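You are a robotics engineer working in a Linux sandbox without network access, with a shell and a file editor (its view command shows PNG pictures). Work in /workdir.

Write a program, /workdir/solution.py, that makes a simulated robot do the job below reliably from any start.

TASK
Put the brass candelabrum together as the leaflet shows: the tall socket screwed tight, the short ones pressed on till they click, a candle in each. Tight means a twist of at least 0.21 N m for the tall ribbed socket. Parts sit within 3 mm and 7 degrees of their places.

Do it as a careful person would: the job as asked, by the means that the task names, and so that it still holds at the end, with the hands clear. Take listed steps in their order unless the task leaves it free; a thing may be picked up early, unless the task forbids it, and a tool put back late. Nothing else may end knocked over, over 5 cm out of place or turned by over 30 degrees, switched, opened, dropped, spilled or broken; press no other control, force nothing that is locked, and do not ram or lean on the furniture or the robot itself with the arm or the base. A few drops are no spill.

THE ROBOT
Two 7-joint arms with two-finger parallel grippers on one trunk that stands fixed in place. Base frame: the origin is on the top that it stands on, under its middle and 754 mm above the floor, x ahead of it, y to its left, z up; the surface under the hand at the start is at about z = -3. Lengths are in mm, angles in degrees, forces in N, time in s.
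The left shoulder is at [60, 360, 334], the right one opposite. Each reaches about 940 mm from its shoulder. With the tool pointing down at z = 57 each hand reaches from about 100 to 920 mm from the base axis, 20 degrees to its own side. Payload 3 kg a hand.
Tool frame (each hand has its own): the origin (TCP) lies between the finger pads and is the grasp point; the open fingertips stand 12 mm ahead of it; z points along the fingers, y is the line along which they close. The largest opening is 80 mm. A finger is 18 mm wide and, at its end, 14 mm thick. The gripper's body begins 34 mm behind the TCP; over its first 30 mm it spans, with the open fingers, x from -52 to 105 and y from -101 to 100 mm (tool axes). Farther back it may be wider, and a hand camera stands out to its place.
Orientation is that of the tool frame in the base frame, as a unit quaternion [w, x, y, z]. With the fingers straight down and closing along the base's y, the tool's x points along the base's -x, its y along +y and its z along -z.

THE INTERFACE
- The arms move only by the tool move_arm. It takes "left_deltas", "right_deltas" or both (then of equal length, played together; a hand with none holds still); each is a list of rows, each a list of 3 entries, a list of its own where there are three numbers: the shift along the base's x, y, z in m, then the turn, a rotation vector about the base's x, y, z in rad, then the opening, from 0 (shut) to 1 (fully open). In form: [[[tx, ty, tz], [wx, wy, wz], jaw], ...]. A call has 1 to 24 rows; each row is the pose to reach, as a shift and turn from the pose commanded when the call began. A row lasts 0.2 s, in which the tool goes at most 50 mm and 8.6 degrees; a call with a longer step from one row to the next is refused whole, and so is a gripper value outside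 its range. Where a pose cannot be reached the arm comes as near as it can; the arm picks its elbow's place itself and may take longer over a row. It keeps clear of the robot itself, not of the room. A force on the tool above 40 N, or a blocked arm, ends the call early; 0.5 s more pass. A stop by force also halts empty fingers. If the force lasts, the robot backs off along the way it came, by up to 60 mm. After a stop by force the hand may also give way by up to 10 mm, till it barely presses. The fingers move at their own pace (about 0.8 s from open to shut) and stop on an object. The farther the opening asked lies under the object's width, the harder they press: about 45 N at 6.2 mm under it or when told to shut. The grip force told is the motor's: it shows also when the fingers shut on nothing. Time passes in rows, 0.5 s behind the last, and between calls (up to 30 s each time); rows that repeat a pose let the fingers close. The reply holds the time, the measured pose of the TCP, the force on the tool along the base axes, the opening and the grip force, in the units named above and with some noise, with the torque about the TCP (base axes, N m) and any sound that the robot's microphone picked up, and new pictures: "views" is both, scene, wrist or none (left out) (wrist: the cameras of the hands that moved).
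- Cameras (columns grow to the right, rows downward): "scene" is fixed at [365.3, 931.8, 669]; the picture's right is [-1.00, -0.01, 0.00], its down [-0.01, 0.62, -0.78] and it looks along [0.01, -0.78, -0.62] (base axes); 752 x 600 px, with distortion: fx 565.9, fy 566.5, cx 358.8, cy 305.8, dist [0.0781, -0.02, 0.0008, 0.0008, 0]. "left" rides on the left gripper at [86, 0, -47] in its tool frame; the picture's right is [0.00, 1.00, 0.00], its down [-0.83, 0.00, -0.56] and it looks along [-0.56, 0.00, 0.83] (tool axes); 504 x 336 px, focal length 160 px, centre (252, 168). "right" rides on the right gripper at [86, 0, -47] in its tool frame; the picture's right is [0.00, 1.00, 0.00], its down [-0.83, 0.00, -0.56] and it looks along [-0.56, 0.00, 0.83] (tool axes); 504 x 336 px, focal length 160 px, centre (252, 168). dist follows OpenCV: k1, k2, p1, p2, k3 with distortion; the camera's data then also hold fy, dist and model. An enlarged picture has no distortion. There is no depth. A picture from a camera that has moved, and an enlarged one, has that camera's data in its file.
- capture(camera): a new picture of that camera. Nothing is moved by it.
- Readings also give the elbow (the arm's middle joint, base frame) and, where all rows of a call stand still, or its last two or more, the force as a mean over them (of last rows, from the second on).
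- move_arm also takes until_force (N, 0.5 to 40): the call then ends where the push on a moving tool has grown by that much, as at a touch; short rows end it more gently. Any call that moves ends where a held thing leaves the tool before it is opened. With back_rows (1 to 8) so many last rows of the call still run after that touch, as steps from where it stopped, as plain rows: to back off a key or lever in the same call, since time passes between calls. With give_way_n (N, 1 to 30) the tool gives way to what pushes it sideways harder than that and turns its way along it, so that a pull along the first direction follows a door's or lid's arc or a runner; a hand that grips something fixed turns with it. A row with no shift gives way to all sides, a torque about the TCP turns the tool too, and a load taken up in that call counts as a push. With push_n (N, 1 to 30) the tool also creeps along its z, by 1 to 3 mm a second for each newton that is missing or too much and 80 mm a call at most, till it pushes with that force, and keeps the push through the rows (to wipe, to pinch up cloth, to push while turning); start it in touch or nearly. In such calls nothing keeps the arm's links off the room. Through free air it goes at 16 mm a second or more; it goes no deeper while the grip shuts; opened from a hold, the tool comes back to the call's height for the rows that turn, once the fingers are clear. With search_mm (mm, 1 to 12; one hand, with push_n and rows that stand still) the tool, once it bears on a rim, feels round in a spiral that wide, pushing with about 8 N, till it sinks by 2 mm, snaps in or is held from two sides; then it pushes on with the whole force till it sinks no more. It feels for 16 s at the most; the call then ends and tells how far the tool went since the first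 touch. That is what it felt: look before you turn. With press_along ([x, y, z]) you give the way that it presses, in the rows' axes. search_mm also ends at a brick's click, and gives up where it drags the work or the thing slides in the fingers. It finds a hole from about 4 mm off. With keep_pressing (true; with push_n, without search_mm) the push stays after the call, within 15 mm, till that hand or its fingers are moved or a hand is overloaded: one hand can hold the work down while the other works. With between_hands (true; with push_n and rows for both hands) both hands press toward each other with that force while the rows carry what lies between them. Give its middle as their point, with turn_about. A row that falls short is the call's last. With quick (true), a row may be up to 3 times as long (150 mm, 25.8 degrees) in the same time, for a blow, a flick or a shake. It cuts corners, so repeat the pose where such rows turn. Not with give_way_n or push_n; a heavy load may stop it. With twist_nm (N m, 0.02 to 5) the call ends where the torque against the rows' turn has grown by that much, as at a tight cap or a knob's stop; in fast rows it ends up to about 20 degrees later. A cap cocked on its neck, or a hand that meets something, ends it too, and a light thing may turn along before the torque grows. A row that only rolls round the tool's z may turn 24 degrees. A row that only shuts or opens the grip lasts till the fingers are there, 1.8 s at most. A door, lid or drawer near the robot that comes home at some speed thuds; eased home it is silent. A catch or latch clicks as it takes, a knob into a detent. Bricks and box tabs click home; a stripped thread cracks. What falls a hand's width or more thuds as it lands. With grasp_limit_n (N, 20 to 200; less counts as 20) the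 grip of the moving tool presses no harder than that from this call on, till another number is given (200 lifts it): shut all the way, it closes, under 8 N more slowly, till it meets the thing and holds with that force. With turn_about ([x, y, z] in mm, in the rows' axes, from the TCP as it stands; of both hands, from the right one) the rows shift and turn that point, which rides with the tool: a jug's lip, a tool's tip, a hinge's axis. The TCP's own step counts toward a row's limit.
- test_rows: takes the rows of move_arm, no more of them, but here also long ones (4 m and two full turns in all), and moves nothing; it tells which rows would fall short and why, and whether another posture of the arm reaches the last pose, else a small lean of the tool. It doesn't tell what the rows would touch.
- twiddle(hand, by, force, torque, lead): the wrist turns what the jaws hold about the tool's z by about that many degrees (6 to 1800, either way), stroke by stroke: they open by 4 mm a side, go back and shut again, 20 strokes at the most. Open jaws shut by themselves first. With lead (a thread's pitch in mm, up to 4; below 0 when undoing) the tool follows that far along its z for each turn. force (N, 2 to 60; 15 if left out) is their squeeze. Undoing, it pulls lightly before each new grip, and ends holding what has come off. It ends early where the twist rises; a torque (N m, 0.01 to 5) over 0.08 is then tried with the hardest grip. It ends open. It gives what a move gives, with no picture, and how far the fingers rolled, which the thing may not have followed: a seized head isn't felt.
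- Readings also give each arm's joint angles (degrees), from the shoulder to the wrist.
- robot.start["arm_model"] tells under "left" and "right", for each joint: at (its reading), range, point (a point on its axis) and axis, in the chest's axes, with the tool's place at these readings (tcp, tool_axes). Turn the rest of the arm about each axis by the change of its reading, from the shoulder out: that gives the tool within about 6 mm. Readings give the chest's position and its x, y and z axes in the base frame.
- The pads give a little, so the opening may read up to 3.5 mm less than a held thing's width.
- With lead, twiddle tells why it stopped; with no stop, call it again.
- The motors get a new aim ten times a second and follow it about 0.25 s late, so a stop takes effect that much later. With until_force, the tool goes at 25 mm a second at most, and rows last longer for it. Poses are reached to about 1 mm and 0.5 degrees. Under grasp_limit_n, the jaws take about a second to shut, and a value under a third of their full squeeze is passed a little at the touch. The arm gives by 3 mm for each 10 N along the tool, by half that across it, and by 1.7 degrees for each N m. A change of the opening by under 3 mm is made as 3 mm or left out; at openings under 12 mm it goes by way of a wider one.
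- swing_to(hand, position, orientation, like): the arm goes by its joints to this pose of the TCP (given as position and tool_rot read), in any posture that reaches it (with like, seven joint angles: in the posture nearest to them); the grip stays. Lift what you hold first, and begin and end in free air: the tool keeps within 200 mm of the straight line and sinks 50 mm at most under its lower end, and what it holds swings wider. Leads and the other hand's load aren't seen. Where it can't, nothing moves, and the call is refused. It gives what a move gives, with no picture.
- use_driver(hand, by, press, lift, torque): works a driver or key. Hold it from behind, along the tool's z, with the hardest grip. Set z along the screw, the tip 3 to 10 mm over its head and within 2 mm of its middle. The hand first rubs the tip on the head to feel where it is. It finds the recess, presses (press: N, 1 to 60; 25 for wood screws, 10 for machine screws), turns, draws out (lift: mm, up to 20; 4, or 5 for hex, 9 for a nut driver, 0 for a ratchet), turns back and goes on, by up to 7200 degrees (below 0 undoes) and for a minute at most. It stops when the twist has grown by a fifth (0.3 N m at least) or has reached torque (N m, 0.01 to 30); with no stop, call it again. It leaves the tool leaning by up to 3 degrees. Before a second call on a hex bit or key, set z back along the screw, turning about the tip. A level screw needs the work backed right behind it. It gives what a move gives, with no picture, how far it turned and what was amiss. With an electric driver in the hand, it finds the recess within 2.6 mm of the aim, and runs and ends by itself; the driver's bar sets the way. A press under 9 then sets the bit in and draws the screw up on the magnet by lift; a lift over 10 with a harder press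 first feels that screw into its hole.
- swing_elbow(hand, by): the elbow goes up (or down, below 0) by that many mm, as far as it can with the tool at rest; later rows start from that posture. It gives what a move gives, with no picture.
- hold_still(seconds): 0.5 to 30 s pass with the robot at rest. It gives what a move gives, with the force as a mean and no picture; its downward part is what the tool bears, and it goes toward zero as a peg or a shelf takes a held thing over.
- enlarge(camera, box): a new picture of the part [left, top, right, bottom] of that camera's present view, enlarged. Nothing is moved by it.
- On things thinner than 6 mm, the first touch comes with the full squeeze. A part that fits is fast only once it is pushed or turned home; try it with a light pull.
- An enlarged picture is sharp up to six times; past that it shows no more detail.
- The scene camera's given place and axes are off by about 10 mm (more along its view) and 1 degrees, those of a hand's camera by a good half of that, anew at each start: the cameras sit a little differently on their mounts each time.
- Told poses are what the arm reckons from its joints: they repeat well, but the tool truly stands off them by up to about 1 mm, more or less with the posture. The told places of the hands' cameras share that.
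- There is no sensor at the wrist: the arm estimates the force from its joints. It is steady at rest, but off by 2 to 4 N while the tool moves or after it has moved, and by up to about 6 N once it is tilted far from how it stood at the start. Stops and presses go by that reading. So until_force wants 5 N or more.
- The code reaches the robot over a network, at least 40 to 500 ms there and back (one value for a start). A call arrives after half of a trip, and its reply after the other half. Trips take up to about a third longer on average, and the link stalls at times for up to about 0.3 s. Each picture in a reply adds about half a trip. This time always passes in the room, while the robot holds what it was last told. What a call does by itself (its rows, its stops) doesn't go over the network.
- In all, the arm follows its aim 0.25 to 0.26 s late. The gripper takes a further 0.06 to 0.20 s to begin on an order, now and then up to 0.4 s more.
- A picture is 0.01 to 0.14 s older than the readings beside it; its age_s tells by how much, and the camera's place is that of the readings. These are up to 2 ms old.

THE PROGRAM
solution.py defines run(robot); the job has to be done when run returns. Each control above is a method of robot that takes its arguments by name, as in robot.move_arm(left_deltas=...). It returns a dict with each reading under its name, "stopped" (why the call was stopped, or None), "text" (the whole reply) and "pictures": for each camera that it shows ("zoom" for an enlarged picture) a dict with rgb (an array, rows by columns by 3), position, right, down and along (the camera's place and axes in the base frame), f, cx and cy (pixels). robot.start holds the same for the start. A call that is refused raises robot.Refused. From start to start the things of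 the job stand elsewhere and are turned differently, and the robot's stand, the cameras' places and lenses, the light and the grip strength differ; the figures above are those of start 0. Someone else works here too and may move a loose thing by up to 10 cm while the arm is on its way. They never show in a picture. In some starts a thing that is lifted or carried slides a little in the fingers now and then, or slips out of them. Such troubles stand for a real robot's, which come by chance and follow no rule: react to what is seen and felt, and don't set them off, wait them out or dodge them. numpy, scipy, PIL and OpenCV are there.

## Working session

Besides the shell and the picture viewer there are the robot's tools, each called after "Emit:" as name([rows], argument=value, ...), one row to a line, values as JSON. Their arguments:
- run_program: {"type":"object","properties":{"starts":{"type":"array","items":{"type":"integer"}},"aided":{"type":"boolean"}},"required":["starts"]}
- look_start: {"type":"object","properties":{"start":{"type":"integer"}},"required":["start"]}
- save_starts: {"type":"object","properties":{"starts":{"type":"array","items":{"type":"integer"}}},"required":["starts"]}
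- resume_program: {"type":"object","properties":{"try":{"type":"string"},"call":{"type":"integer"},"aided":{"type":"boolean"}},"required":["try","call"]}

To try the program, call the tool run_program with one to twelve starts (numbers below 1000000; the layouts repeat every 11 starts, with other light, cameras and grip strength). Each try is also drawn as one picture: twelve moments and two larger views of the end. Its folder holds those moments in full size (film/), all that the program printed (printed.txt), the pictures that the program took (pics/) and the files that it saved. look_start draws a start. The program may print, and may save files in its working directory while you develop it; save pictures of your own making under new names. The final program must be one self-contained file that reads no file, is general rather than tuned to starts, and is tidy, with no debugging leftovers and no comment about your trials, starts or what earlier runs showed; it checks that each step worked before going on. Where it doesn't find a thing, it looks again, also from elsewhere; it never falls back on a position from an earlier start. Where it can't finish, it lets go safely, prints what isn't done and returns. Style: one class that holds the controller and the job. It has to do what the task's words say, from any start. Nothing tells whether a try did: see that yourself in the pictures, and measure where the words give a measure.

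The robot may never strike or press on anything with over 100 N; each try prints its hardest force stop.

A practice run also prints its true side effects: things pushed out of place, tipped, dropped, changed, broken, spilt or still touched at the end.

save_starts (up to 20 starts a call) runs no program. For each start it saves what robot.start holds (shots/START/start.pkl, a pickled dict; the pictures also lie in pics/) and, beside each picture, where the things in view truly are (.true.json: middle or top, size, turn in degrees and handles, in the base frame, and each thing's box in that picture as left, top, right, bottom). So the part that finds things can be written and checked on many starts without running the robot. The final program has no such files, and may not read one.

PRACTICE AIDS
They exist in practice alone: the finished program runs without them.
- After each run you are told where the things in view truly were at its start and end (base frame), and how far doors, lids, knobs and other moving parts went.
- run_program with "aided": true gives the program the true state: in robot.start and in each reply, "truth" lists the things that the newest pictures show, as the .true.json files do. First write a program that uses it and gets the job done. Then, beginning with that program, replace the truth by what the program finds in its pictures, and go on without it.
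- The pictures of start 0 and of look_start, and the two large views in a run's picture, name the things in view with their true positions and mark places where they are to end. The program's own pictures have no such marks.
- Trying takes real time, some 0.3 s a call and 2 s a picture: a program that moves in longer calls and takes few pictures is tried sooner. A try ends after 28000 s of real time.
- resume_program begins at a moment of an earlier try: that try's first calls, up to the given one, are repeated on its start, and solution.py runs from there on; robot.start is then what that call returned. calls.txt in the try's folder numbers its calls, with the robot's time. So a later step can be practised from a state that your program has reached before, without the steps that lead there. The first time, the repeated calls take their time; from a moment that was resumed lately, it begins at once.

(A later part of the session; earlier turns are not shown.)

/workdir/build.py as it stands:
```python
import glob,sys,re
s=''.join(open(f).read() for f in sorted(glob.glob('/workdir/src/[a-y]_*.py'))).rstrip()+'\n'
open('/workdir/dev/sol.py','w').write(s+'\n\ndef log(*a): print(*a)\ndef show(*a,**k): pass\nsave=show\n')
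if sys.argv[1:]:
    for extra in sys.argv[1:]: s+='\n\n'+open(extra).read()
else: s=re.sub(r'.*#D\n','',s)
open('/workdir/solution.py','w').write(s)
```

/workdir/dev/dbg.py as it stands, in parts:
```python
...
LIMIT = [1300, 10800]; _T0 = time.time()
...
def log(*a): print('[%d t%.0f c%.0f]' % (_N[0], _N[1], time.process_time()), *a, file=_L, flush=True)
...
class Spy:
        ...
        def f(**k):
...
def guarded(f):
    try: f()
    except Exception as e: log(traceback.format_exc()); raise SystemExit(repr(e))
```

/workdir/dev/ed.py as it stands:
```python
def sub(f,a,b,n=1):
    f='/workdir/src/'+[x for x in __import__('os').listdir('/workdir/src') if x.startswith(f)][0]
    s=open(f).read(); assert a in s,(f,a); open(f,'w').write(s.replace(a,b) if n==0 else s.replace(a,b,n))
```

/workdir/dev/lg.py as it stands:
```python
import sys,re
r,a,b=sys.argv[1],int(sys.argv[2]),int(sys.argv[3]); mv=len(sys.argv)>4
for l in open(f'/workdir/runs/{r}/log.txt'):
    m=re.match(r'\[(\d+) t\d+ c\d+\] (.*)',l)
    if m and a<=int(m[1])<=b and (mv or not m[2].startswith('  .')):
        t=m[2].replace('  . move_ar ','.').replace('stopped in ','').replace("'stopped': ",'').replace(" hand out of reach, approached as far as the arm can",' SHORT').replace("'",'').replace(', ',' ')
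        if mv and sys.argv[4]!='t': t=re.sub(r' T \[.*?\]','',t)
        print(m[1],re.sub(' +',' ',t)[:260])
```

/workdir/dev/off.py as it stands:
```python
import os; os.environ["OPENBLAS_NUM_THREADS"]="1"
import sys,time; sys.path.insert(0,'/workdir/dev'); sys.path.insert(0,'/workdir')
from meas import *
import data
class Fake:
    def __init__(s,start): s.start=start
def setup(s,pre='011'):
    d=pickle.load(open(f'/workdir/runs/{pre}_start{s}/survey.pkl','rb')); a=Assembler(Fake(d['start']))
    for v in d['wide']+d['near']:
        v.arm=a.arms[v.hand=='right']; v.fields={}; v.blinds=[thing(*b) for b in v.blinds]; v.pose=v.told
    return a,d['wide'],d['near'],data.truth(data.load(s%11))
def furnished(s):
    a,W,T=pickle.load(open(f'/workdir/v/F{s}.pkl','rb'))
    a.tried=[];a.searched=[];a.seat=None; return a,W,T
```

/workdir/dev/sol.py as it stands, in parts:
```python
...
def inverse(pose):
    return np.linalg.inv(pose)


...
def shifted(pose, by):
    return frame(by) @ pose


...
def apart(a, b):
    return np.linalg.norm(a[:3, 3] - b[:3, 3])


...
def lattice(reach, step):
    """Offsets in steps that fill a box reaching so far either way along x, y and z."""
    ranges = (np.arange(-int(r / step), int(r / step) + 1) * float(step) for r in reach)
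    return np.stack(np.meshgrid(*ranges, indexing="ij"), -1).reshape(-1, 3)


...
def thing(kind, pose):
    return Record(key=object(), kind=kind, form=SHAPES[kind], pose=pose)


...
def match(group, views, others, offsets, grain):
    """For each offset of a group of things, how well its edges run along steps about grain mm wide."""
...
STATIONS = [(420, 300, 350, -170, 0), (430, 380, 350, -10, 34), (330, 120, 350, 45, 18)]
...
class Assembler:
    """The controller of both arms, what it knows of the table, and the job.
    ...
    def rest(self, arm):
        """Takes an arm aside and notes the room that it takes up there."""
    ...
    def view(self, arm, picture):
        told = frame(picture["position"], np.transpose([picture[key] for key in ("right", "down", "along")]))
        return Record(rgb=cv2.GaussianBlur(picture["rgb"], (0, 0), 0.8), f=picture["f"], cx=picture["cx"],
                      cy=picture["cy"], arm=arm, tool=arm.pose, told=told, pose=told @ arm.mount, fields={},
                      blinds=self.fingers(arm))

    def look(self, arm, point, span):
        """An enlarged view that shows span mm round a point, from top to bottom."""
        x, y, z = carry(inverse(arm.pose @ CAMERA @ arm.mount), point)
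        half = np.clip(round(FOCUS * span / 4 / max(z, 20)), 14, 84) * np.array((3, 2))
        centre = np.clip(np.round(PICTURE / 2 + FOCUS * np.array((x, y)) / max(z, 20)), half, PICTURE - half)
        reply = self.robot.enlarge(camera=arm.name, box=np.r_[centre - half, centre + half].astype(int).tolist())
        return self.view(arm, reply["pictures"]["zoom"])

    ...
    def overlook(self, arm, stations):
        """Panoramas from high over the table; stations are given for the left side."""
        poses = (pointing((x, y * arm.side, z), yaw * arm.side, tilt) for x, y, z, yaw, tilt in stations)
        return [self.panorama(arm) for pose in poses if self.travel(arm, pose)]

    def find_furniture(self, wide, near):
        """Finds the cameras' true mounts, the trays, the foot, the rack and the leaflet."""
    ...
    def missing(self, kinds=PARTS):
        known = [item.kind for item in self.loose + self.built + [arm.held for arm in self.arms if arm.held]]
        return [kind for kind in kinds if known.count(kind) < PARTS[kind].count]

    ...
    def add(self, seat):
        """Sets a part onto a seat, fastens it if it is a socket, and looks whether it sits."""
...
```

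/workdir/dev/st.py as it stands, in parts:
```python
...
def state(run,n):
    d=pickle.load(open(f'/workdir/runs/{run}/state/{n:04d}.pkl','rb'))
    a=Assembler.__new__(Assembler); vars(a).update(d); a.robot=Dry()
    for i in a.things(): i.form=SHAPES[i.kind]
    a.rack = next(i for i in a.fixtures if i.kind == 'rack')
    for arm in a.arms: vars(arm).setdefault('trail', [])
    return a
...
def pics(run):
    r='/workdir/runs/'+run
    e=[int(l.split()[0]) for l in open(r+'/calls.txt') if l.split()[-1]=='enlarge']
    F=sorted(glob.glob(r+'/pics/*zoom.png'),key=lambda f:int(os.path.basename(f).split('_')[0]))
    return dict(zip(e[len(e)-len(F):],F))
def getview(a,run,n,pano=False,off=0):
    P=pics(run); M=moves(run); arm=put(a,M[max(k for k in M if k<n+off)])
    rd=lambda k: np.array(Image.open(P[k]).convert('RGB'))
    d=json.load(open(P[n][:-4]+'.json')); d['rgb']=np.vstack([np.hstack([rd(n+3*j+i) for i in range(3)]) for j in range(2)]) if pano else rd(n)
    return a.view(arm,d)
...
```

```bash
cd /workdir && for s in 79:782 84:1373 86:473 87:1128; do r=runs/067_start${s%:*}/log.txt; n=$(grep -n "^\[${s#*:} .*TROUBLE" $r | cut -d: -f1); echo "== $s"; sed -n "$((n-13)),$((n+8))p" $r | cut -c1-330; done
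```

```text
== 79:782
[771 t1302 c196]   . move_ar l 9 {'until_force': 5} [444.0, 267.1, 22.8] F [1.4, -3.6, 2.0] T [0.4, -0.17, 0.13] o 28.8 41.8 [ 24  21  -9 146  40  27  22] {'stopped': 'stopped in row 8 (left hand): touch'}
[771 t1302 c196] down [-0.46  0.28 -0.62 -0.03 -0.03  0.3 ]
[772 t1304 c196]   . move_ar l 3  [444.0, 267.1, 22.8] F [1.1, -3.3, 2.0] T [0.41, -0.14, 0.13] o 37.8 0.0 [ 24  21  -9 146  40  27  22] 
[773 t1306 c196]   . move_ar l 5  [452.4, 275.3, 61.7] F [0.9, -1.7, -0.9] T [0.17, -0.04, -0.03] o 37.8 0.0 [ 25  15 -13 147  33  32  27] 
[773 t1306 c197] plan short socket left 17.7 [446.04 268.71  22.23] z [-0.58 -0.58 -0.57] x [-0.41 -0.41  0.82] lean 35 to [143.71 135.   114.48] [ 0. -0.  1.]
[775 t1309 c197]   . move_ar l 6  [456.1, 348.2, 66.6] F [-0.1, -3.0, 1.2] T [0.4, -0.17, 0.23] o 37.8 0.1 [  4  32 -15 123  35  81   9] 
[777 t1312 c197]   . move_ar l 6 {'until_force': 12} [463.8, 287.7, 40.5] F [1.7, -1.4, 0.8] T [0.12, -0.08, 0.21] o 37.8 0.0 [  8  35 -11 122  39  77  12] 
[778 t1312 c197] refit [-3.22  2.3   0.54  0.03 -0.03 -0.02]
[779 t1314 c197]   . move_ar l 1  [462.1, 289.7, 41.6] F [0.4, -2.4, 0.0] T [0.31, -0.19, 0.27] o 37.8 0.1 [  7  35 -11 122  40  77  12] 
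[780 t1316 c197]   . move_ar l 9 {'until_force': 8} [442.4, 271.2, 22.9] F [-0.4, -0.5, 1.6] T [0.33, -0.23, 0.42] o 37.8 0.2 [  9  35 -10 126  42  73  11] 
[781 t1318 c197]   . move_ar l 3  [442.7, 271.3, 23.1] F [0.1, -0.5, 1.9] T [0.29, -0.24, 0.47] o 29.7 41.6 [  9  35 -10 126  42  73  11] 
[782 t1319 c197]   . move_ar l 3  [442.7, 270.9, 42.3] F [0.7, 1.4, -0.1] T [-0.04, -0.18, 0.18] o 29.7 41.6 [  9  32 -10 127  41  74  12] 
[782 t1319 c197] bring 7.1 [142.18 133.61 147.05] [ 0.37  0.45 -0.82] [-0.52 -0.63 -0.58]
[782 t1319 c199] TROUBLE there is no way to bring the short socket to its place
[782 t1319 c199] ===== trouble
[783 t1323 c199]   . move_ar l 3  [443.0, 271.0, 62.7] F [1.6, -1.4, -1.9] T [0.07, 0.03, 0.0] o 29.7 42.0 [  9  29 -10 128  40  75  13] 
[784 t1331 c206]   . move_ar l 3  [442.0, 270.8, 82.1] F [-0.3, -3.1, -1.0] T [0.3, -0.1, 0.14] o 29.7 41.6 [  9  26 -11 129  39  77  15] 
[784 t1331 c206] bring 2.7 [439.29 260.15  38.09] [-0.56 -0.15 -0.82] [ 0.79  0.21 -0.58]
[786 t1337 c206]   . move_ar l 24  [449.6, 221.6, 177.2] F [2.6, -1.0, 1.0] T [0.15, -0.05, 0.44] o 29.7 42.1 [  11   10    0  129   19   75 -135] 
[787 t1339 c206]   . move_ar l 5  [452.5, 212.3, 98.3] F [2.2, -0.6, 1.2] T [0.13, -0.11, 0.38] o 29.7 41.9 [  13   19    1  130   18   63 -164] 
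[789 t1343 c206]   . move_ar l 6 {'until_force': 12} [438.8, 260.1, 53.2] F [0.6, -2.7, 1.1] T [0.23, -0.38, 0.23] o 29.7 42.3 [  10   23    0  133   17   57 -169] 
[790 t1343 c206] grip [0.88 0.85 0.84] [ 0.19  0.96  0.77 -0.4  -0.4   0.27]
== 84:1373
[1361 t2193 c280]   . move_ar l 3  [290.5, 46.1, 268.8] F [-1.3, 0.2, 1.5] T [0.02, 0.03, -0.05] o 29.4 0.0 [ 32 -24  23 152   9  52 -78] 
[1361 t2193 c280] check candle 0.89 [ 0.57  1.32  0.45 -0.05  0.21 -0.  ]
[1361 t2193 c280] ===== candle
[1361 t2193 c282] plan candle right 7.5 [ 370.98 -213.18   88.38] z [-0.13 -0.22 -0.97] x [-0.49 -0.83  0.26] lean 15 to [206.11 227.8  146.13] [-0.  0.  1.]
[1363 t2201 c282]   . move_ar l 24  [459.5, 610.3, 410.6] F [-1.0, -0.1, -1.3] T [0.03, 0.08, 0.02] o 29.4 0.0 [-22 -16  -9 124  -2  72  -2] 
[1364 t2202 c282]   . move_ar l 2  [429.9, 660.4, 419.5] F [-3.2, -1.4, -0.7] T [0.17, -0.33, -0.07] o 29.4 0.0 [-26 -16 -12 122  -4  73   4] 
[1366 t2207 c282]   . move_ar r 19  [424.6, -219.0, 170.8] F [-1.9, -1.6, -0.2] T [-0.05, -0.21, -0.14] o 29.1 0.1 [ 24  -4   0 149 -12  49 -27] 
[1368 t2211 c282]   . move_ar r 6 {'until_force': 12} [376.7, -205.3, 127.7] F [-1.7, 0.9, -0.6] T [-0.24, -0.24, -0.08] o 29.1 0.0 [ 26  -3   2 156 -12  40 -21] 
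[1369 t2211 c282] refit [ 0.46  0.19 -0.45 -0.02  0.05 -0.  ]
[1370 t2212 c282]   . move_ar r 1  [377.4, -203.9, 126.6] F [-3.4, 0.3, 0.6] T [-0.15, -0.47, -0.03] o 29.1 0.0 [ 26  -3   2 156 -12  40 -21] 
[1371 t2215 c282]   . move_ar r 11 {'until_force': 8} [370.7, -212.7, 87.7] F [-2.6, 0.8, -1.0] T [-0.18, -0.4, -0.08] o 29.1 0.1 [ 26   3   2 157 -15  33 -19] 
[1372 t2216 c282]   . move_ar r 3  [371.0, -212.6, 87.8] F [-2.6, 1.9, -0.4] T [-0.26, -0.45, -0.07] o 20.5 31.0 [ 26   4   2 157 -15  33 -19] 
[1373 t2218 c282]   . move_ar r 6  [371.0, -212.3, 128.2] F [0.0, 0.3, -1.0] T [-0.22, -0.13, -0.13] o 20.5 31.1 [ 26  -4   2 157 -12  41 -22] 
[1373 t2218 c282] TROUBLE there is no way to bring the candle to its place
[1373 t2218 c282] ===== trouble
[1374 t2220 c282]   . move_ar r 3  [371.0, -212.7, 148.0] F [-3.2, -2.1, -0.6] T [0.04, -0.43, -0.16] o 20.5 30.6 [ 26  -8   2 157 -11  44 -23] 
[1375 t2225 c286]   . move_ar r 3  [370.9, -213.0, 168.6] F [-1.6, 1.6, -2.0] T [-0.35, -0.3, -0.14] o 20.5 31.2 [ 26 -11   2 157 -10  48 -24] 
[1375 t2225 c286] bring 3.6 [359.32 364.54  87.37] [-0.25  0.07 -0.97] [-0.93  0.25  0.26]
[1377 t2230 c286]   . move_ar r 20  [346.4, 317.0, 147.0] F [-0.2, -1.1, 1.4] T [0.02, -0.09, -0.23] o 20.5 31.0 [56 48 11 75  8 61 75] 
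[1379 t2234 c286]   . move_ar r 6 {'until_force': 12} [359.1, 364.5, 102.6] F [-3.3, 1.6, 0.1] T [-0.24, -0.48, -0.21] o 20.5 30.7 [59 65 10 51  6 68 76] 
[1380 t2234 c286] grip [0.68 0.61 0.63] [-0.99  0.32 -0.23 -0.47 -0.61 -0.13]
[1381 t2236 c286]   . move_ar r 3  [360.0, 363.5, 91.9] F [-0.7, 0.1, 0.4] T [-0.23, -0.19, -0.2] o 20.5 31.4 [59 67 10 48  6 69 76] 
== 86:473
[458 t710 c135] plan pan right 9.7 [314.28 442.99  21.8 ] z [-0.21  0.37 -0.91] x [ 0.45 -0.78 -0.42] lean 25 to [278.89 156.65 111.14] [-0. -0.  1.]
[460 t721 c135]   . move_ar l 20  [429.5, 659.9, 419.9] F [-0.4, 0.5, -0.3] T [0.22, -0.27, 0.25] o 41.2 0.1 [-35 -15  -3 122  -1  73   2] 
[462 t727 c135]   . move_ar r 24  [748.5, -24.4, 352.9] F [-2.0, 1.2, 1.3] T [-0.05, -0.08, -0.16] o 51.6 0.0 [ 15  38  15  63  -6  72 -28] 
[463 t732 c135]   . move_ar r 24  [362.2, 435.8, 78.7] F [-1.4, 1.4, 0.2] T [-0.11, -0.12, -0.08] o 51.6 0.1 [ 56  81  29  34  -9  54 -57] 
[464 t734 c135]   . move_ar r 2  [350.4, 439.6, 65.6] F [0.8, 1.0, 0.7] T [-0.18, 0.23, 0.02] o 51.6 0.1 [ 58  84  29  28  -9  56 -58] 
[466 t736 c135]   . move_ar r 4 {'until_force': 12} [319.7, 434.2, 43.2] F [0.0, 2.0, 0.9] T [-0.11, 0.11, -0.03] o 51.6 0.2 [ 55  77  29  49 -10  44 -55] 
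[467 t736 c135] refit [-0.21  0.15 -2.02 -0.07 -0.06 -0.  ]
[468 t737 c135]   . move_ar r 1  [318.7, 434.7, 40.8] F [0.8, 1.3, 1.4] T [-0.23, 0.15, 0.06] o 51.6 0.0 [ 55  77  29  48 -10  44 -55] 
[469 t738 c135]   . move_ar r 6 {'until_force': 8} [313.7, 443.2, 20.7] F [-0.2, 1.3, 1.0] T [-0.08, 0.03, 0.02] o 51.6 0.2 [ 58  83  29  38 -10  46 -55] 
[470 t740 c135]   . move_ar r 3  [314.2, 442.9, 20.6] F [-0.4, 0.4, 0.7] T [-0.24, -0.01, -0.07] o 42.4 39.5 [ 58  83  29  39 -10  46 -56] 
[471 t741 c135]   . move_ar r 3  [314.1, 442.6, 40.2] F [-0.4, 2.1, -0.9] T [-0.32, 0.13, -0.28] o 42.4 39.9 [ 57  79  29  44 -10  45 -55] 
[471 t741 c135] bring 2.1 [277.75 155.61 126.19] [ 0.32  0.28 -0.91] [-0.67 -0.61 -0.42]
[473 t744 c135]   . move_ar r 24  [314.0, 441.1, 342.0] F [0.2, 2.9, -0.7] T [-0.16, 0.09, 0.04] o 42.4 39.6 [ 59  62  31  30  -8  74 -48] {'right hand out of reach, approached as far as the arm can': 'row 8 (row 8: the arm is stretched; short by 11.0 mm and 0.0 degrees)'}
[473 t744 c135] TROUBLE the arm fell short of its goal
[473 t744 c135] ===== trouble
[474 t745 c135]   . move_ar r 3  [313.2, 439.3, 354.7] F [1.2, 3.0, -1.7] T [-0.1, 0.23, -0.14] o 42.4 40.1 [ 60  63  30  25  -8  77 -48] {'right hand out of reach, approached as far as the arm can': 'row 3 (row 3: the arm is stretched; short by 7.0 mm and 0.0 degrees)'}
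[475 t758 c148]   . move_ar r 3  [312.2, 437.5, 368.0] F [1.6, 2.3, -0.4] T [-0.17, 0.23, 0.0] o 42.4 39.2 [ 61  62  29  25  -8  78 -48] {'right hand out of reach, approached as far as the arm can': 'row 3 (row 3: the arm is stretched; short by 8.0 mm and 0.0 degrees)'}
[475 t758 c148] bring 13.9 [327.29 384.36  20.01] [-0.3   0.3  -0.91] [ 0.64 -0.64 -0.42]
[476 t758 c148]   . test {'right hand would fall short': 'row 3 (row 3: the arm is stretched; short by 8.0 mm and 3.0 degrees; another posture of the arm reaches the last pose)'}
[477 t758 c148]   . test {'right hand would fall short': 'row 3 (row 3: the arm is stretched; short by 8.0 mm and 3.0 degrees; another posture of the arm reaches the last pose)'}
[478 t758 c148]   . test {'right hand would fall short': 'row 1, 2, 3, 4 (row 1: the arm is stretched; short by 11.0 mm and 1.0 degrees; another posture of the arm reaches the last pose)'}
[479 t758 c148]   . test {'right hand would fall short': 'row 3 (row 3: the arm is stretched; short by 8.0 mm and 3.0 degrees; another posture of the arm reaches the last pose)'}
== 87:1128
[1114 t1940 c288]   . test {'left hand would fall short': "row 17, 18, 19, 20, 21, 22 (row 17: the arm would meet the robot's body; short by 3.0 mm and 0.0 degrees; another posture of the arm reaches the last pose)"}
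[1115 t1940 c288]   . test {'left hand would fall short': "row 17, 18, 19, 20 (row 17: the arm would meet the robot's body; short by 22.0 mm and 0.0 degrees; another posture of the arm reaches the last pose)"}
[1116 t1940 c288]   . test {'left hand would fall short': "row 17, 18, 19, 20 (row 17: the arm would meet the robot's body; short by 22.0 mm and 0.0 degrees; another posture of the arm reaches the last pose)"}
[1117 t1940 c288]   . test {'left hand would fall short': 'row 9, 10, 11, 12, 13, 14, 15, 16, 17, 18, 19, 20, 21 (row 9: the arm would meet the other arm; short by 48.0 mm and 2.0 degrees; another posture of the arm reaches the
[1118 t1940 c288]   . test {'left hand would fall short': 'row 9, 10, 11, 12, 13, 14, 15, 16, 17, 18, 19, 20, 21 (row 9: the arm would meet the other arm; short by 48.0 mm and 2.0 degrees; another posture of the arm reaches the
[1119 t1940 c288]   . test {'left hand would fall short': 'row 11, 12, 13, 14, 20, 21, 22, 23 (row 11: the arm would meet the other arm; short by 8.0 mm and 1.0 degrees; another posture of the arm reaches the last pose)'}
[1120 t1940 c288]   . test {'left hand would fall short': 'row 11, 12, 13, 14, 20, 21, 22, 23 (row 11: the arm would meet the other arm; short by 8.0 mm and 1.0 degrees; another posture of the arm reaches the last pose)'}
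[1122 t1951 c288]   . move_ar l 24  [388.3, -63.6, 158.8] F [-1.6, 2.2, -0.2] T [-0.38, -0.35, 0.12] o 51.9 0.0 [ 46  14   1 128  40  44  31] 
[1123 t1956 c288]   . move_ar l 20  [51.9, -156.8, 57.1] F [-2.2, 4.3, 0.2] T [-0.54, -0.28, 0.33] o 51.9 0.0 [ 63  28  21 131  66  34  40] 
[1125 t1958 c288]   . move_ar l 3 {'until_force': 12} [36.7, -163.0, 38.7] F [-2.4, 2.7, -1.2] T [-0.36, -0.03, 0.39] o 51.9 0.1 [ 64  32  22 129  68  31  38] 
[1126 t1958 c288] refit [ 0.03 -1.52  0.21  0.    0.    0.59]
[1127 t1959 c288]   . move_ar l 1  [36.4, -164.1, 37.6] F [-1.2, 2.9, 0.7] T [-0.27, -0.13, 0.29] o 51.9 0.0 [ 64  32  22 128  68  31  38] 
[1128 t1962 c288]   . move_ar l 9 {'until_force': 8} [17.9, -170.4, 16.1] F [-1.6, 4.9, -0.3] T [-0.6, -0.03, 0.32] o 51.9 0.1 [ 65  36  23 126  71  28  36] {'left hand out of reach, approached as far as the arm can': "row 9 (row 9: the arm would meet the robot's body; short by 4.0 mm and 0.0 degrees)"}
[1128 t1962 c288] TROUBLE the arm fell short of its goal
[1128 t1962 c288] ===== trouble
[1129 t1963 c288]   . move_ar l 4  [36.3, -163.9, 38.7] F [-2.2, 2.4, -1.5] T [-0.36, -0.17, 0.16] o 51.9 0.0 [ 64  32  22 129  68  31  38] 
[1131 t1970 c289]   . move_ar l 24  [581.7, 259.0, 285.5] F [-2.3, 1.9, -0.5] T [-0.36, -0.41, 0.05] o 51.9 0.2 [ 20   1 -15 125  25  58  14] 
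[1132 t1973 c289]   . move_ar l 13  [430.6, 659.3, 419.6] F [-0.9, 1.3, 1.2] T [-0.36, -0.16, 0.07] o 51.9 0.1 [  0 -19 -34 122 -11  74  10] 
[1134 t1979 c289]   . move_ar r 24  [150.1, -109.6, 181.0] F [1.2, 0.9, -0.8] T [0.32, 0.02, -0.06] o 60.4 0.0 [ 36  -3  18 150  23  82  14] 
[1135 t1980 c289]   . move_ar r 1  [118.5, -112.1, 175.0] F [0.2, -0.3, -1.1] T [0.35, 0.04, -0.2] o 60.4 0.0 [ 39  -2  21 151  24  83  14] 
[1143 t1985 c289]   . move_ar r 9  [254.3, -306.7, 197.3] F [1.4, 0.3, -0.9] T [0.44, 0.05, 0.09] o 60.4 0.0 [  5 -14 -11 160  19  85  16] 
[1151 t1992 c289]   . move_ar r 24  [232.7, -96.3, 206.6] F [0.5, -1.8, -0.4] T [0.35, -0.01, -0.08] o 60.4 0.0 [  44  -14    8  152   12   68 -109] 
```

```bash
cd /workdir && python3 dev/lg.py 067_start87 780 1260 | grep -v "identify\|rack\|refit\|doubt\|aim \|off \|check\|grip " | awk '{k=$1" "$2; if(k!=p)print; p=k}' | cut -c1-220
```

```text
784 plan short socket left 30.6 [ 232.99 -225.41 23.35] z [ 0. 0. -1.] x [ 0.98 -0.17 0. ] lean 180 to [ 149.43 -106.89 16.64] [ 1. -0. 0.]
797 bring 1.8 [ 169.19 -107.14 24.47] [-0. 0. -1.] [ 0.26 -0.97 -0. ]
804 down [ 0.21 -0.26 0.33 -0.01 0.2 0.33]
806 plan short socket left 13.0 [ 180.93 -106.89 19.24] z [-0.5 -0. -0.87] x [-0.87 0. 0.5 ] lean 60 to [338.75 55.57 110.68] [ 0. -0. 1.]
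811 TROUBLE the short socket is not where it was
811 ===== trouble
851 accepted
851 ===== short socket
860 plan short socket left 13.9 [ 179.61 -102.25 19.15] z [-0.48 -0.13 -0.87] x [-0.83 -0.23 0.5 ] lean 60 to [338.75 55.57 110.68] [ 0. -0. 1.]
874 bring 5.0 [341.5 57.59 142. ] [-0.81 -0.3 -0.5 ] [ 0.46 0.17 -0.87]
890 end [-0.09 -0.15 6.19 0.09 0.18 -0. ]
892 plan short socket left 3.3 [338.34 53.68 169.65] z [-0. -0. -1.] x [ 0. 1. -0.] lean 0 to [338.21 53.75 117.65] [ 0. -0. 1.]
914 ===== short socket
923 plan short socket left 30.0 [ 170.7 -245.78 22.75] z [ 0.06 -0.5 -0.87] x [ 0.1 -0.86 0.5 ] lean 180 to [410.58 328.17 16.49] [ 1. -0. 0.]
926 TROUBLE the short socket is not where it was
926 ===== trouble
955 ===== short socket
964 plan short socket left 30.1 [ 233.83 -237.27 22.57] z [ 0. -0. -1.] x [ 0.93 -0.36 0. ] lean 180 to [ 124.57 -156.54 16.64] [0.71 0.71 0. ]
977 bring 3.0 [ 138.21 -142.89 24.26] [-0.01 -0. -1. ] [-0.96 -0.26 0.01]
984 down [-0.61 0.19 0.44 0.05 0.12 -0.03]
986 plan short socket left 13.3 [ 147.08 -134.03 19. ] z [-0.44 -0.44 -0.79] x [-0.56 -0.56 0.62] lean 52 to [197.62 42.55 126.68] [0. 0. 1.]
989 TROUBLE the short socket is not where it was
989 ===== trouble
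1029 accepted
1029 ===== short socket
1038 plan short socket left 12.5 [ 152.52 -131.51 20.14] z [-0.48 -0.13 -0.87] x [ 0.84 0.22 -0.5 ] lean 60 to [197.62 42.55 126.68] [0. 0. 1.]
1051 bring 4.6 [200.04 40.63 158.03] [-0.66 0.56 -0.5 ] [-0.38 0.32 0.87]
1067 end [-0.36 -0.17 5.94 -0.05 -0.33 -0.05]
1069 plan short socket left 5.8 [197.18 41.14 183.98] z [ 0. -0. -1.] x [-0.26 0.97 -0. ] lean 0 to [197.42 41.1 131.98] [-0.01 0. 1. ]
1090 ===== short socket
1099 plan short socket right 39.6 [ 12.25 -169.78 13.05] z [ 0.43 -0.26 -0.87] x [ 0.74 -0.45 0.5 ] lean 180 to [430.58 308.17 16.49] [0. 1. 0.]
1103 plan short socket right 39.9 [ 11.41 -170.51 12.57] z [ 0.71 -0.02 -0.71] x [ 0.71 -0.02 0.71] lean 180 to [416.44 314.03 16.49] [0.71 0.71 0. ]
1128 TROUBLE the arm fell short of its goal
1128 ===== trouble
1158 ===== short socket
1170 plan short socket right 40.1 [ 11.45 -171.75 12.28] z [ 0.43 -0.26 -0.87] x [ 0.74 -0.45 0.5 ] lean 180 to [430.58 308.17 16.49] [0. 1. 0.]
1172 plan short socket right 40.5 [ 11.45 -171.75 12.28] z [ 0.43 -0.26 -0.87] x [-0.74 0.45 -0.5 ] lean 180 to [430.58 308.17 16.49] [0. 1. 0.]
1173 plan short socket left 35.6 [ 14.65 -171.85 12.45] z [-0.64 -0.22 -0.74] x [-0.7 -0.25 0.67] lean 180 to [416.44 342.31 16.49] [ 0.71 -0.71 0. ]
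1174 plan short socket left 36.1 [ 14.69 -171.86 12.58] z [-0.65 -0.22 -0.73] x [-0.69 -0.23 0.69] lean 180 to [416.44 342.31 16.49] [ 0.71 -0.71 0. ]
1175 plan short socket left 36.3 [ 14.04 -171.88 12.32] z [-0.43 -0.21 -0.88] x [-0.78 -0.39 0.48] lean 180 to [416.44 342.31 16.49] [ 0.71 -0.71 0. ]
1195 bring 2.7 [431.06 329.49 23.64] [-0.26 -0.41 -0.88] [-0.47 -0.74 0.48]
1202 down [ 0.34 -0.19 0.36 0.01 -0.15 -0.01]
1204 plan short socket right 11.4 [439.39 319.36 18.21] z [-0.58 0.58 -0.57] x [-0.41 0.41 0.82] lean 35 to [325.78 196.09 126.68] [0. 0. 1.]
1210 TROUBLE the short socket is not where it was
1210 ===== trouble
1247 accepted
1247 ===== short socket
1256 plan short socket left 12.7 [441.91 324.4 19.23] z [-0.52 0.33 -0.79] x [-0.66 0.43 0.62] lean 52 to [325.78 196.09 126.68] [0. 0. 1.]
```

```bash
cd /workdir && cat dev/ld.py; head -60 runs/067_start77/calls.txt | awk '{printf "%s:%s ", $1,$NF}'; echo; grep -n "coarse" runs/067_start77/log.txt | cut -c1-250; ls runs/067_start77/state | head -3; ls runs/067_start77/dbg | head -3
```

```text
from off import *
import glob
def ld(run,pat):
    for f in sorted(glob.glob(f'/workdir/runs/{run}/dbg/*{pat}*.pkl')):
        d=pickle.load(open(f,'rb'))
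        for v in d['views']: v.rgb=cv2.imdecode(v.rgb,1); v.fields={}; v.blinds=[thing(*b) for b in v.blinds]
        yield f[14:-4],d['views'],[thing(*g) for g in d['group']],[thing(*g) for g in d['others']],d['within']
1:move_arm 2:move_arm 3:test_rows 4:move_arm 5:test_rows 6:move_arm 7:enlarge 8:enlarge 9:enlarge 10:enlarge 11:enlarge 12:enlarge 13:test_rows 14:move_arm 15:enlarge 16:enlarge 17:enlarge 18:enlarge 19:enlarge 20:enlarge 21:test_rows 22:move_arm 23:enlarge 24:enlarge 25:enlarge 26:enlarge 27:enlarge 28:enlarge 29:enlarge 30:swing_elbow 31:test_rows 32:move_arm 33:test_rows 34:move_arm 35:move_arm 36:enlarge 37:enlarge 38:enlarge 39:enlarge 40:enlarge 41:enlarge 42:swing_elbow 43:test_rows 44:move_arm 45:enlarge 46:enlarge 47:enlarge 48:enlarge 49:enlarge 50:enlarge 51:test_rows 52:move_arm 53:enlarge 54:enlarge 55:enlarge 56:enlarge 57:enlarge 58:enlarge 59:enlarge 60:swing_elbow 
17:[62 t48 c1] coarse mount [ 4.24  2.47 -3.46]
18:[62 t48 c1] coarse mount [-0.04 -3.84  3.05]
19:[62 t48 c4] coarse [(0.6944332414262877, array([345.15, 374.27,  -8.43]), -8.78959397400251), (0.6704473213972838, array([ 263.52, -188.26,   -8.3 ]), -9.92081906119904), (0.5457935238088044, array([376.66, 104.15,  -7.84]), -17.660990757543694)]
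0096.pkl
0132.pkl
0169.pkl
0062_001_furniture.jpg
0071_002_doubt.jpg
0071_002_doubt.pkl
```

```bash
cd /workdir/dev && cat > u5.py <<'E'
from st import *
import sys
runs=sorted(os.path.basename(r) for p in sys.argv[1:] for r in glob.glob('/workdir/runs/%s_start*'%p))
for run in runs:
    S=sorted(glob.glob(f'/workdir/runs/{run}/state/*.pkl'))
    if not S: continue
    a=state(run,int(S[0][-8:-4]))
    P=sorted(pics(run)); starts=[]; i=0
    while len(starts)<6 and i<45:
        if P[i+5]==P[i]+5: starts.append(P[i]); i+=6
        else: i+=1
    wide=[getview(a,run,n,True) for n in starts]
    lf=next(i for i in a.fixtures if i.kind=='leaflet room')
    items=[thing(k,p) for k,p in [('tray',a.trays[0].pose),('tray',a.trays[1].pose),('foot',a.foot.pose),('full rack',a.rack.pose),('leaflet',lf.pose)]]
    out=[];bad=[]
    for it,g in zip(items,(8,8,5,3,4)):
        off=lattice((120,120,0),g*1.0); s=match([it],wide,(),off,g); d=np.linalg.norm(off,axis=1)
        out.append(s[d<10].max()); bad.append(s[np.abs(off).min(1)>50].max())
    print(run,np.round(out,2),np.round(bad,2),flush=True)
E
(timeout 500 python3 u5.py 067 055 > /tmp/a.txt 2>&1 &) ; timeout 500 python3 u5.py 061 059; sleep 5; cat /tmp/a.txt
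```

```text
Traceback (most recent call last):
  File "/workdir/dev/u5.py", line 18, in <module>
    out.append(s[d<10].max()); bad.append(s[np.abs(off).min(1)>50].max())
                                          ~~~~~~~~~~~~~~~~~~~~~~~~~~~~^^
ValueError: zero-size array to reduction operation maximum which has no identityTraceback (most recent call last):
  File "/workdir/dev/u5.py", line 18, in <module>
    out.append(s[d<10].max()); bad.append(s[np.abs(off).min(1)>50].max())
                                          ~~~~~~~~~~~~~~~~~~~~~~~~~~~~^^
    return umr_maximum(a, axis, None, out, keepdims, initial, where)
ValueError: zero-size array to reduction operation maximum which has no identity
```

```bash
cd /workdir/dev && sed -i 's/np.abs(off).min(1)>50/np.abs(off[:,:2]).min(1)>50/' u5.py && (timeout 500 python3 u5.py 067 055 > /tmp/a.txt 2>&1 &) ; cd /workdir/dev; timeout 500 python3 u5.py 061 059; sleep 5; cat /tmp/a.txt
```

```text
059_start48 [0.83 0.74 0.64 0.6  0.91] [0.15 0.14 0.11 0.13 0.19]
059_start55 [0.8  0.75 0.64 0.56 0.88] [0.18 0.13 0.11 0.1  0.31]
059_start56 [0.75 0.81 0.64 0.54 0.82] [0.14 0.15 0.08 0.09 0.21]
059_start57 [0.77 0.8  0.68 0.55 0.9 ] [0.18 0.18 0.09 0.18 0.31]
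059_start58 [0.79 0.73 0.62 0.57 0.91] [0.17 0.16 0.04 0.11 0.16]
059_start59 [0.85 0.75 0.63 0.62 0.89] [0.17 0.13 0.12 0.12 0.21]
059_start60 [0.78 0.78 0.65 0.54 0.89] [0.15 0.26 0.08 0.1  0.33]
059_start61 [0.83 0.82 0.67 0.58 0.92] [0.16 0.15 0.1  0.08 0.19]
059_start62 [0.73 0.79 0.63 0.59 0.91] [0.18 0.23 0.09 0.08 0.39]
059_start63 [0.7  0.78 0.64 0.58 0.88] [0.16 0.09 0.05 0.08 0.25]
059_start64 [0.8  0.77 0.63 0.6  0.9 ] [0.17 0.2  0.06 0.08 0.19]
059_start65 [0.82 0.77 0.65 0.55 0.86] [0.2  0.27 0.13 0.14 0.24]
061_start59 [0.83 0.74 0.64 0.61 0.89] [0.18 0.13 0.12 0.14 0.21]
061_start66 [0.8  0.75 0.65 0.58 0.88] [0.18 0.1  0.11 0.08 0.29]
061_start67 [0.76 0.81 0.65 0.54 0.82] [0.15 0.15 0.07 0.1  0.19]
061_start68 [0.75 0.8  0.63 0.57 0.89] [0.16 0.16 0.08 0.13 0.28]
061_start69 [0.79 0.73 0.59 0.57 0.9 ] [0.18 0.17 0.04 0.09 0.19]
061_start70 [0.78 0.73 0.67 0.62 0.9 ] [0.15 0.11 0.08 0.14 0.22]
061_start71 [0.76 0.76 0.64 0.53 0.91] [0.16 0.24 0.08 0.11 0.33]
061_start72 [0.82 0.82 0.67 0.56 0.91] [0.16 0.15 0.1  0.08 0.2 ]
061_start73 [0.73 0.8  0.65 0.59 0.89] [0.17 0.22 0.08 0.08 0.37]
061_start74 [0.7  0.79 0.62 0.55 0.92] [0.16 0.1  0.05 0.08 0.23]
061_start75 [0.8  0.75 0.64 0.58 0.9 ] [0.16 0.21 0.08 0.08 0.18]
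061_start76 [0.81 0.76 0.63 0.53 0.87] [0.18 0.27 0.13 0.14 0.27]
055_start47 [0.79 0.72 0.62 0.57 0.9 ] [0.16 0.16 0.04 0.11 0.21]
055_start54 [0.8  0.76 0.63 0.52 0.86] [0.19 0.26 0.13 0.14 0.25]
067_start77 [0.81 0.77 0.63 0.54 0.89] [0.17 0.12 0.1  0.08 0.32]
067_start78 [0.74 0.82 0.64 0.54 0.8 ] [0.14 0.14 0.08 0.1  0.21]
067_start79 [0.75 0.79 0.66 0.57 0.88] [0.15 0.15 0.09 0.13 0.27]
067_start80 [0.79 0.73 0.6  0.57 0.9 ] [0.15 0.16 0.06 0.11 0.18]
067_start81 [0.81 0.73 0.66 0.61 0.89] [0.14 0.13 0.09 0.13 0.19]
067_start83 [0.84 0.82 0.67 0.58 0.92] [0.14 0.15 0.1  0.07 0.2 ]
067_start84 [0.72 0.78 0.63 0.57 0.9 ] [0.18 0.21 0.09 0.08 0.36]
067_start85 [0.7  0.8  0.64 0.58 0.91] [0.15 0.09 0.05 0.08 0.27]
067_start86 [0.83 0.77 0.65 0.58 0.91] [0.16 0.21 0.07 0.08 0.2 ]
067_start87 [0.8  0.76 0.65 0.54 0.85] [0.19 0.25 0.13 0.15 0.27]
067_start88 [0.8  0.78 0.64 0.57 0.87] [0.18 0.12 0.1  0.1  0.29]
```

```bash
cd /workdir/dev && python3 - <<'E'
from ed import sub
sub('k_', "12 < apart(arm.pose, tool) < depth - 35:", "12 < apart(arm.pose, tool) < depth - 12:")
sub('h_', '''    def find_furniture(self, wide, near):
        """Finds the cameras' true mounts, the trays, the foot, the rack and the leaflet."""
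''', '''    def find_furniture(self, wide, near, scope):
        """Finds the cameras' true mounts, the trays, the foot, the rack and the leaflet; tells whether it did."""
''')
sub('h_', "inverse(view.told) @ shifted(view.told, -best)", "inverse(view.told) @ shifted(view.pose, -best)")
sub('h_', "lattice(reach, grain), grain)[0]", "lattice(scope * np.array(reach), grain), grain)[0]")
sub('h_', '''        for tray, side in zip(trays, (1, -1)):
''', '''        log("furniture", [match([item], wide, (), np.zeros((1, 3)), 4) for item in (*trays, self.foot, rack, leaflet)])  #D
        if min(match([item], wide, (), np.zeros((1, 3)), 4) for item in (*trays, self.foot, rack, leaflet)) < 0.3:
            return False
        for tray, side in zip(trays, (1, -1)):
''')
sub('h_', '''trays + [self.foot, rack, leaflet])  #D
''', '''trays + [self.foot, rack, leaflet])  #D
        return True
''')
sub('h_', '''        wide, near = [], []
        for arm in self.arms:
''', '''        for arm in self.arms:
''')
sub('h_', '''        for arm in self.arms[::-1]:
            wide += self.overlook(arm, STATIONS)
            near.append(self.look(arm, arm.pose[:3, 3], 100))
        self.rest(self.arms[0])
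        self.find_furniture(wide, near)
''', '''        for scope, aside in ((1, 0), (1.3, -60), (1.3, 60)):
            wide, near = [], []
            for arm in self.arms[::-1]:
                arm.mount = np.eye(4)
                wide += self.overlook(arm, np.add(STATIONS, (0, aside, 0, 0, 0)))
                near.append(self.look(arm, arm.pose[:3, 3], 100))
            self.rest(self.arms[0])
            if self.find_furniture(wide, near, scope):
                break
        else:
            raise LookupError("the trays, the foot, the rack and the leaflet are not all in sight")
''')
sub('h_', '''"""Looks over the table with both hands and finds everything on it."""''', '''"""Looks over the table with both hands, if need be again from elsewhere, and finds everything on it."""''')
E
cat t_x.py | head -30; cat > t_x.py <<'E'
LIMIT[:] = [400, 1500]
def run(robot):
    a = Assembler(Spy(robot)); n = [0]; f = a.find_furniture
    def ff(wide, near, scope):
        keep = list(a.fixtures), list(a.built)
        ok = f(wide, near, scope); n[0] += 1
        log('ROUND', n, ok, len(wide), a.foot.pose[:3, 3], a.rack.pose[:3, 3], [t.pose[:3, 3] for t in a.trays], a.fixtures[-1].pose[:3, 3])
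        if n[0] < 3:
            a.fixtures, a.built = keep; return False
        return ok
    a.find_furniture = ff
    guarded(a.survey); log('missing', a.missing())
E
cd /workdir && python3 build.py dev/dbg.py dev/t_x.py
```

```text
def run(robot):
    LIMIT[:] = time.process_time() + 500, time.time() - _T0 + 900
    a = restore(robot, '061_start68/state/0778')
    def go():
        touches = a.touches
        def check(item, step):
            g = [thing(item.kind, shifted(item.pose, s * step)) for s in np.linspace(0, 1.2, 9)]
            v = a.glances(plan.arm, middle(item) + step / 2, 120)
            sc = [fit([x], v, (), (4, 2, 1), (3, 3, 1.5), (5, 5, 8)) for x in g]
            b = g[np.argmax(sc)]; print(round(max(sc), 2), step.round(), (middle(b) - middle(item)).round()); a.loose.append(b); a.searched.clear()
        reach = a.reach
        def spy(p):
            nonlocal plan; plan = p
            return reach(p)
        plan = None; a.reach = spy; a.review = lambda place: check(plan.item, plan.step)
        for cants, tilts in (((-30, 30), (40, 46)), ((-15, 15), (-20, -26)), ((-15, 15), (52, 58)), ((-30, 30), (22, 28)), ((-15, 15), (34, 40))):
            a.touches = lambda item, points, t, steps, onward, c: touches(item, points, tilts, steps, onward, cants)
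            item = [i for i in a.loose if i.kind == 'short socket'][0]
            a.drag([item])
    guarded(go)
```

Emit:
run_program(starts=[77,78], aided=true)

```text
start 77: the program ran to its end; ended at 152 s after 178 calls; force stops 0; side effects: none; picture: runs/068_start77/film.png
truly, at the start (base frame, mm): candelabrum foot middle [377.0, 104.0, 80.0], turned -19.0 degrees; tall column middle [331.0, 477.0, 38.0], turned -99.0 degrees; brass ball middle [259.0, 553.0, 8.0], turned -135.0 degrees; curved arm middle [449.0, 358.0, 18.0], turned -99.0 degrees; curved arm middle [388.0, 367.0, 18.0], turned -99.0 degrees; drip pan middle [232.0, 289.0, 7.0], turned 140.0 degrees; short candle middle [381.0, -103.0, 53.0], turned -100.0 degrees; drip pan middle [323.0, 403.0, 7.0], turned -89.0 degrees; short candle middle [372.0, -154.0, 53.0], turned -100.0 degrees; drip pan middle [250.0, 378.0, 7.0], turned -99.0 degrees; short candle middle [363.0, -206.0, 53.0], turned -100.0 degrees; drip pan middle [306.0, 250.0, 7.0], turned -82.0 degrees; short candle middle [354.0, -257.0, 53.0], turned -100.0 degrees; drip pan middle [147.0, -272.0, 7.0], turned -179.0 degrees; short candle middle [345.0, -308.0, 53.0], turned -100.0 degrees; tall ribbed socket middle [316.0, -152.0, 19.0], turned -151.0 degrees
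truly, at the end (base frame, mm): candelabrum foot middle [377.0, 104.0, 80.0], turned -19.0 degrees; tall column middle [331.0, 477.0, 38.0], turned -99.0 degrees; brass ball middle [259.0, 553.0, 8.0], turned -135.0 degrees; curved arm middle [449.0, 358.0, 18.0], turned -99.0 degrees; curved arm middle [388.0, 367.0, 18.0], turned -99.0 degrees; drip pan middle [232.0, 289.0, 7.0], turned 140.0 degrees; short candle middle [381.0, -103.0, 53.0], turned -100.0 degrees; drip pan middle [323.0, 403.0, 7.0], turned -89.0 degrees; short candle middle [372.0, -154.0, 53.0], turned -100.0 degrees; drip pan middle [250.0, 378.0, 7.0], turned -99.0 degrees; short candle middle [363.0, -206.0, 53.0], turned -100.0 degrees; drip pan middle [306.0, 250.0, 7.0], turned -82.0 degrees; short candle middle [354.0, -257.0, 53.0], turned -100.0 degrees; drip pan middle [147.0, -272.0, 7.0], turned -179.0 degrees; short candle middle [345.0, -308.0, 53.0], turned -100.0 degrees; tall ribbed socket middle [316.0, -152.0, 19.0], turned -151.0 degrees

start 78: the program ran to its end; ended at 314 s after 217 calls; force stops 0; side effects: none; picture: runs/068_start78/film.png
truly, at the start (base frame, mm): candelabrum foot middle [217.0, 102.0, 80.0], turned -35.0 degrees; tall column middle [321.0, 506.0, 37.0], turned -99.0 degrees; brass ball middle [221.0, 529.0, 17.0], turned -105.0 degrees; curved arm middle [439.0, 387.0, 17.0], turned -99.0 degrees; curved arm middle [378.0, 396.0, 17.0], turned -99.0 degrees; drip pan middle [315.0, 432.0, 7.0], turned -99.0 degrees; short candle middle [371.0, -75.0, 52.0], turned -98.0 degrees; drip pan middle [303.0, 358.0, 7.0], turned -99.0 degrees; short candle middle [364.0, -126.0, 52.0], turned -98.0 degrees; drip pan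 middle [199.0, 437.0, 5.0], turned -33.0 degrees; short candle middle [357.0, -178.0, 52.0], turned -98.0 degrees; drip pan middle [202.0, 342.0, 7.0], turned 159.0 degrees; short candle middle [350.0, -229.0, 52.0], turned -98.0 degrees; drip pan middle [175.0, -181.0, 7.0], turned -61.0 degrees; short candle middle [343.0, -281.0, 52.0], turned -98.0 degrees; tall ribbed socket middle [424.0, -234.0, 8.0], turned -1.0 degrees
truly, at the end (base frame, mm): candelabrum foot middle [217.0, 102.0, 80.0], turned -35.0 degrees; tall column middle [321.0, 506.0, 37.0], turned -99.0 degrees; brass ball middle [221.0, 529.0, 17.0], turned -105.0 degrees; curved arm middle [439.0, 387.0, 17.0], turned -99.0 degrees; curved arm middle [378.0, 396.0, 17.0], turned -99.0 degrees; drip pan middle [315.0, 432.0, 7.0], turned -99.0 degrees; short candle middle [371.0, -75.0, 52.0], turned -98.0 degrees; drip pan middle [303.0, 358.0, 7.0], turned -99.0 degrees; short candle middle [364.0, -126.0, 52.0], turned -98.0 degrees; drip pan middle [199.0, 437.0, 5.0], turned -33.0 degrees; short candle middle [357.0, -178.0, 52.0], turned -98.0 degrees; drip pan middle [202.0, 342.0, 7.0], turned 159.0 degrees; short candle middle [350.0, -229.0, 52.0], turned -98.0 degrees; drip pan middle [175.0, -181.0, 7.0], turned -61.0 degrees; short candle middle [343.0, -281.0, 52.0], turned -98.0 degrees; tall ribbed socket middle [424.0, -234.0, 8.0], turned -1.0 degrees
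```

```bash
cd /workdir && grep -h "furniture\|ROUND\|missing\|TROUBLE\|Error" runs/068_start*/log.txt | cut -c1-260
```

```text
[62 t49 c7] furniture [array([0.8]), array([0.8]), array([0.68]), array([0.54]), array([0.9])]
[62 t49 c8] ROUND [1] True 6 [376.78 103.81  -7.87] [ 362.31 -205.71    2.22] [array([345.09, 373.88,  -7.65]), array([ 263.99, -188.66,   -7.59])] [516.66 -77.95  -8.33]
[118 t98 c16] furniture [array([0.82]), array([0.82]), array([0.67]), array([0.53]), array([0.91])]
[118 t98 c16] ROUND [2] True 6 [376.7  103.97  -8.54] [ 362.46 -205.68    1.92] [array([345.11, 374.3 ,  -8.18]), array([ 263.85, -188.46,   -8.05])] [515.81 -78.06  -7.66]
[178 t152 c23] furniture [array([0.82]), array([0.8]), array([0.69]), array([0.53]), array([0.9])]
[178 t152 c23] ROUND [3] True 6 [376.98 104.1   -7.78] [ 362.4  -205.28    2.28] [array([345.42, 373.79,  -7.62]), array([ 264.03, -188.4 ,   -7.43])] [516.71 -77.75  -8.34]
[178 t152 c77] missing []
[63 t75 c8] furniture [array([0.78]), array([0.82]), array([0.67]), array([0.53]), array([0.82])]
[63 t75 c8] ROUND [1] True 6 [217.76 102.69  -8.04] [ 356.91 -177.06    2.23] [array([335.99, 402.93,  -7.57]), array([ 258.24, -163.5 ,   -8.01])] [493.97 -37.85  -7.79]
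[119 t147 c17] furniture [array([0.77]), array([0.85]), array([0.64]), array([0.53]), array([0.84])]
[119 t147 c17] ROUND [2] True 6 [217.67 102.94  -8.15] [ 356.65 -177.12    2.05] [array([336.42, 403.03,  -7.62]), array([ 257.75, -163.36,   -7.83])] [493.8  -38.07  -7.93]
[179 t228 c25] furniture [array([0.78]), array([0.83]), array([0.64]), array([0.52]), array([0.82])]
[179 t228 c25] ROUND [3] True 6 [217.67 103.3   -8.47] [ 356.95 -176.69    1.49] [array([335.74, 403.32,  -7.81]), array([ 258.19, -163.09,   -8.47])] [493.96 -37.52  -8.63]
[217 t314 c111] missing []
```

```bash
cd /workdir && python3 build.py && rm -rf src_v69 && cp -r src src_v69 && cp solution.py dev/final_v69.py && wc -l solution.py && awk 'length>120{print "long: "FNR}' solution.py; grep -n "log(\|show(\|save(\|#D\|traceback\|sys\." solution.py; python3 -c "import solution" && sed -n '/def find_furniture/,/def screens/p' solution.py
```

```text
1780 solution.py
    def find_furniture(self, wide, near, scope):
        """Finds the cameras' true mounts, the trays, the foot, the rack and the leaflet; tells whether it did."""
        for view in near:
            view.marks, view.blinds = [thing("finger edges", finger.pose) for finger in view.blinds], []
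            offsets = lattice((24, 24, 24), 2)
            best = offsets[match(view.marks, [view], (), offsets, 1.5).argmax()]
            view.arm.mount = inverse(view.told) @ shifted(view.pose, -best)
        for view in wide + near:
            view.pose = view.told @ view.arm.mount

        def best(kind, places, yaws, reach, grain):
            guesses = [thing(kind, place @ turn(Z, yaw)) for place in places for yaw in yaws]
            return best_matches(guesses, wide, (), lattice(scope * np.array(reach), grain), grain)[0]

        trays = [best("tray", [frame((310, y, -4))], range(-45, 45, 4), (150, 200, 0), 8) for y in (350, -200)]
        self.foot = best("foot", [frame((300, 70, -4))], [0], (200, 250, 0), 5)
        align(wide, near, trays + [self.foot], (14, 9, 5))
        align(wide, near, trays + [self.foot], (3, 2))
        level = self.foot.pose[2, 3]
        sides = [tray.pose @ turn(Z, yaw) @ frame((0, 100, 11)) for tray in trays for yaw in (0, 90, 180, 270)]
        rack = best("full rack", sides, (-3, 0, 3), (40, 40, 0), 3)
        leaflet = best("leaflet", [frame((500, -50, level))], range(-45, 46, 3), (150, 200, 0), 8)
        leaflet = best("leaflet", [leaflet.pose], range(-4, 5), (30, 150, 0), 4)
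        for item in (rack, leaflet):
            fit([item], wide, (), (10, 5, 2), (8, 8, 1), (0, 0, 3))
        if min(match([item], wide, (), np.zeros((1, 3)), 4) for item in (*trays, self.foot, rack, leaflet)) < 0.3:
            return False
        for tray, side in zip(trays, (1, -1)):
            tray.pose[2, 3] += 0.8  # its rounded edges show lower than its top
            self.fixtures.append(thing("clutter", tray.pose @ frame(side * (SHAPES["tray"].radius + 510) * Y)))
        self.trays, self.rack, self.built = trays, thing("rack", rack.pose), [self.foot]
        self.fixtures += trays + [thing("table", frame(level * Z)), self.rack, thing("leaflet room", leaflet.pose)]
        return True

    def survey(self):
        """Looks over the table with both hands, if need be again from elsewhere, and finds everything on it."""
        unknown = [thing("clutter", frame((600, y, 0))) for y in (-600, 0, 600)]
        self.fixtures += unknown
        for arm in self.arms:
            arm.jaw = 40.0
            self.glide(arm, shifted(arm.pose, (400 - arm.pose[2, 3]) * Z), 40)
        for scope, aside in ((1, 0), (1.3, -60), (1.3, 60)):
            wide, near = [], []
            for arm in self.arms[::-1]:
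                arm.mount = np.eye(4)
                wide += self.overlook(arm, np.add(STATIONS, (0, aside, 0, 0, 0)))
                near.append(self.look(arm, arm.pose[:3, 3], 100))
            self.rest(self.arms[0])
            if self.find_furniture(wide, near, scope):
                break
        else:
            raise LookupError("the trays, the foot, the rack and the leaflet are not all in sight")
        self.fixtures = [item for item in self.fixtures if item not in unknown]
        self.persist(self.search, wide, *WORK_AREA)

    def screens(self, *but):
```

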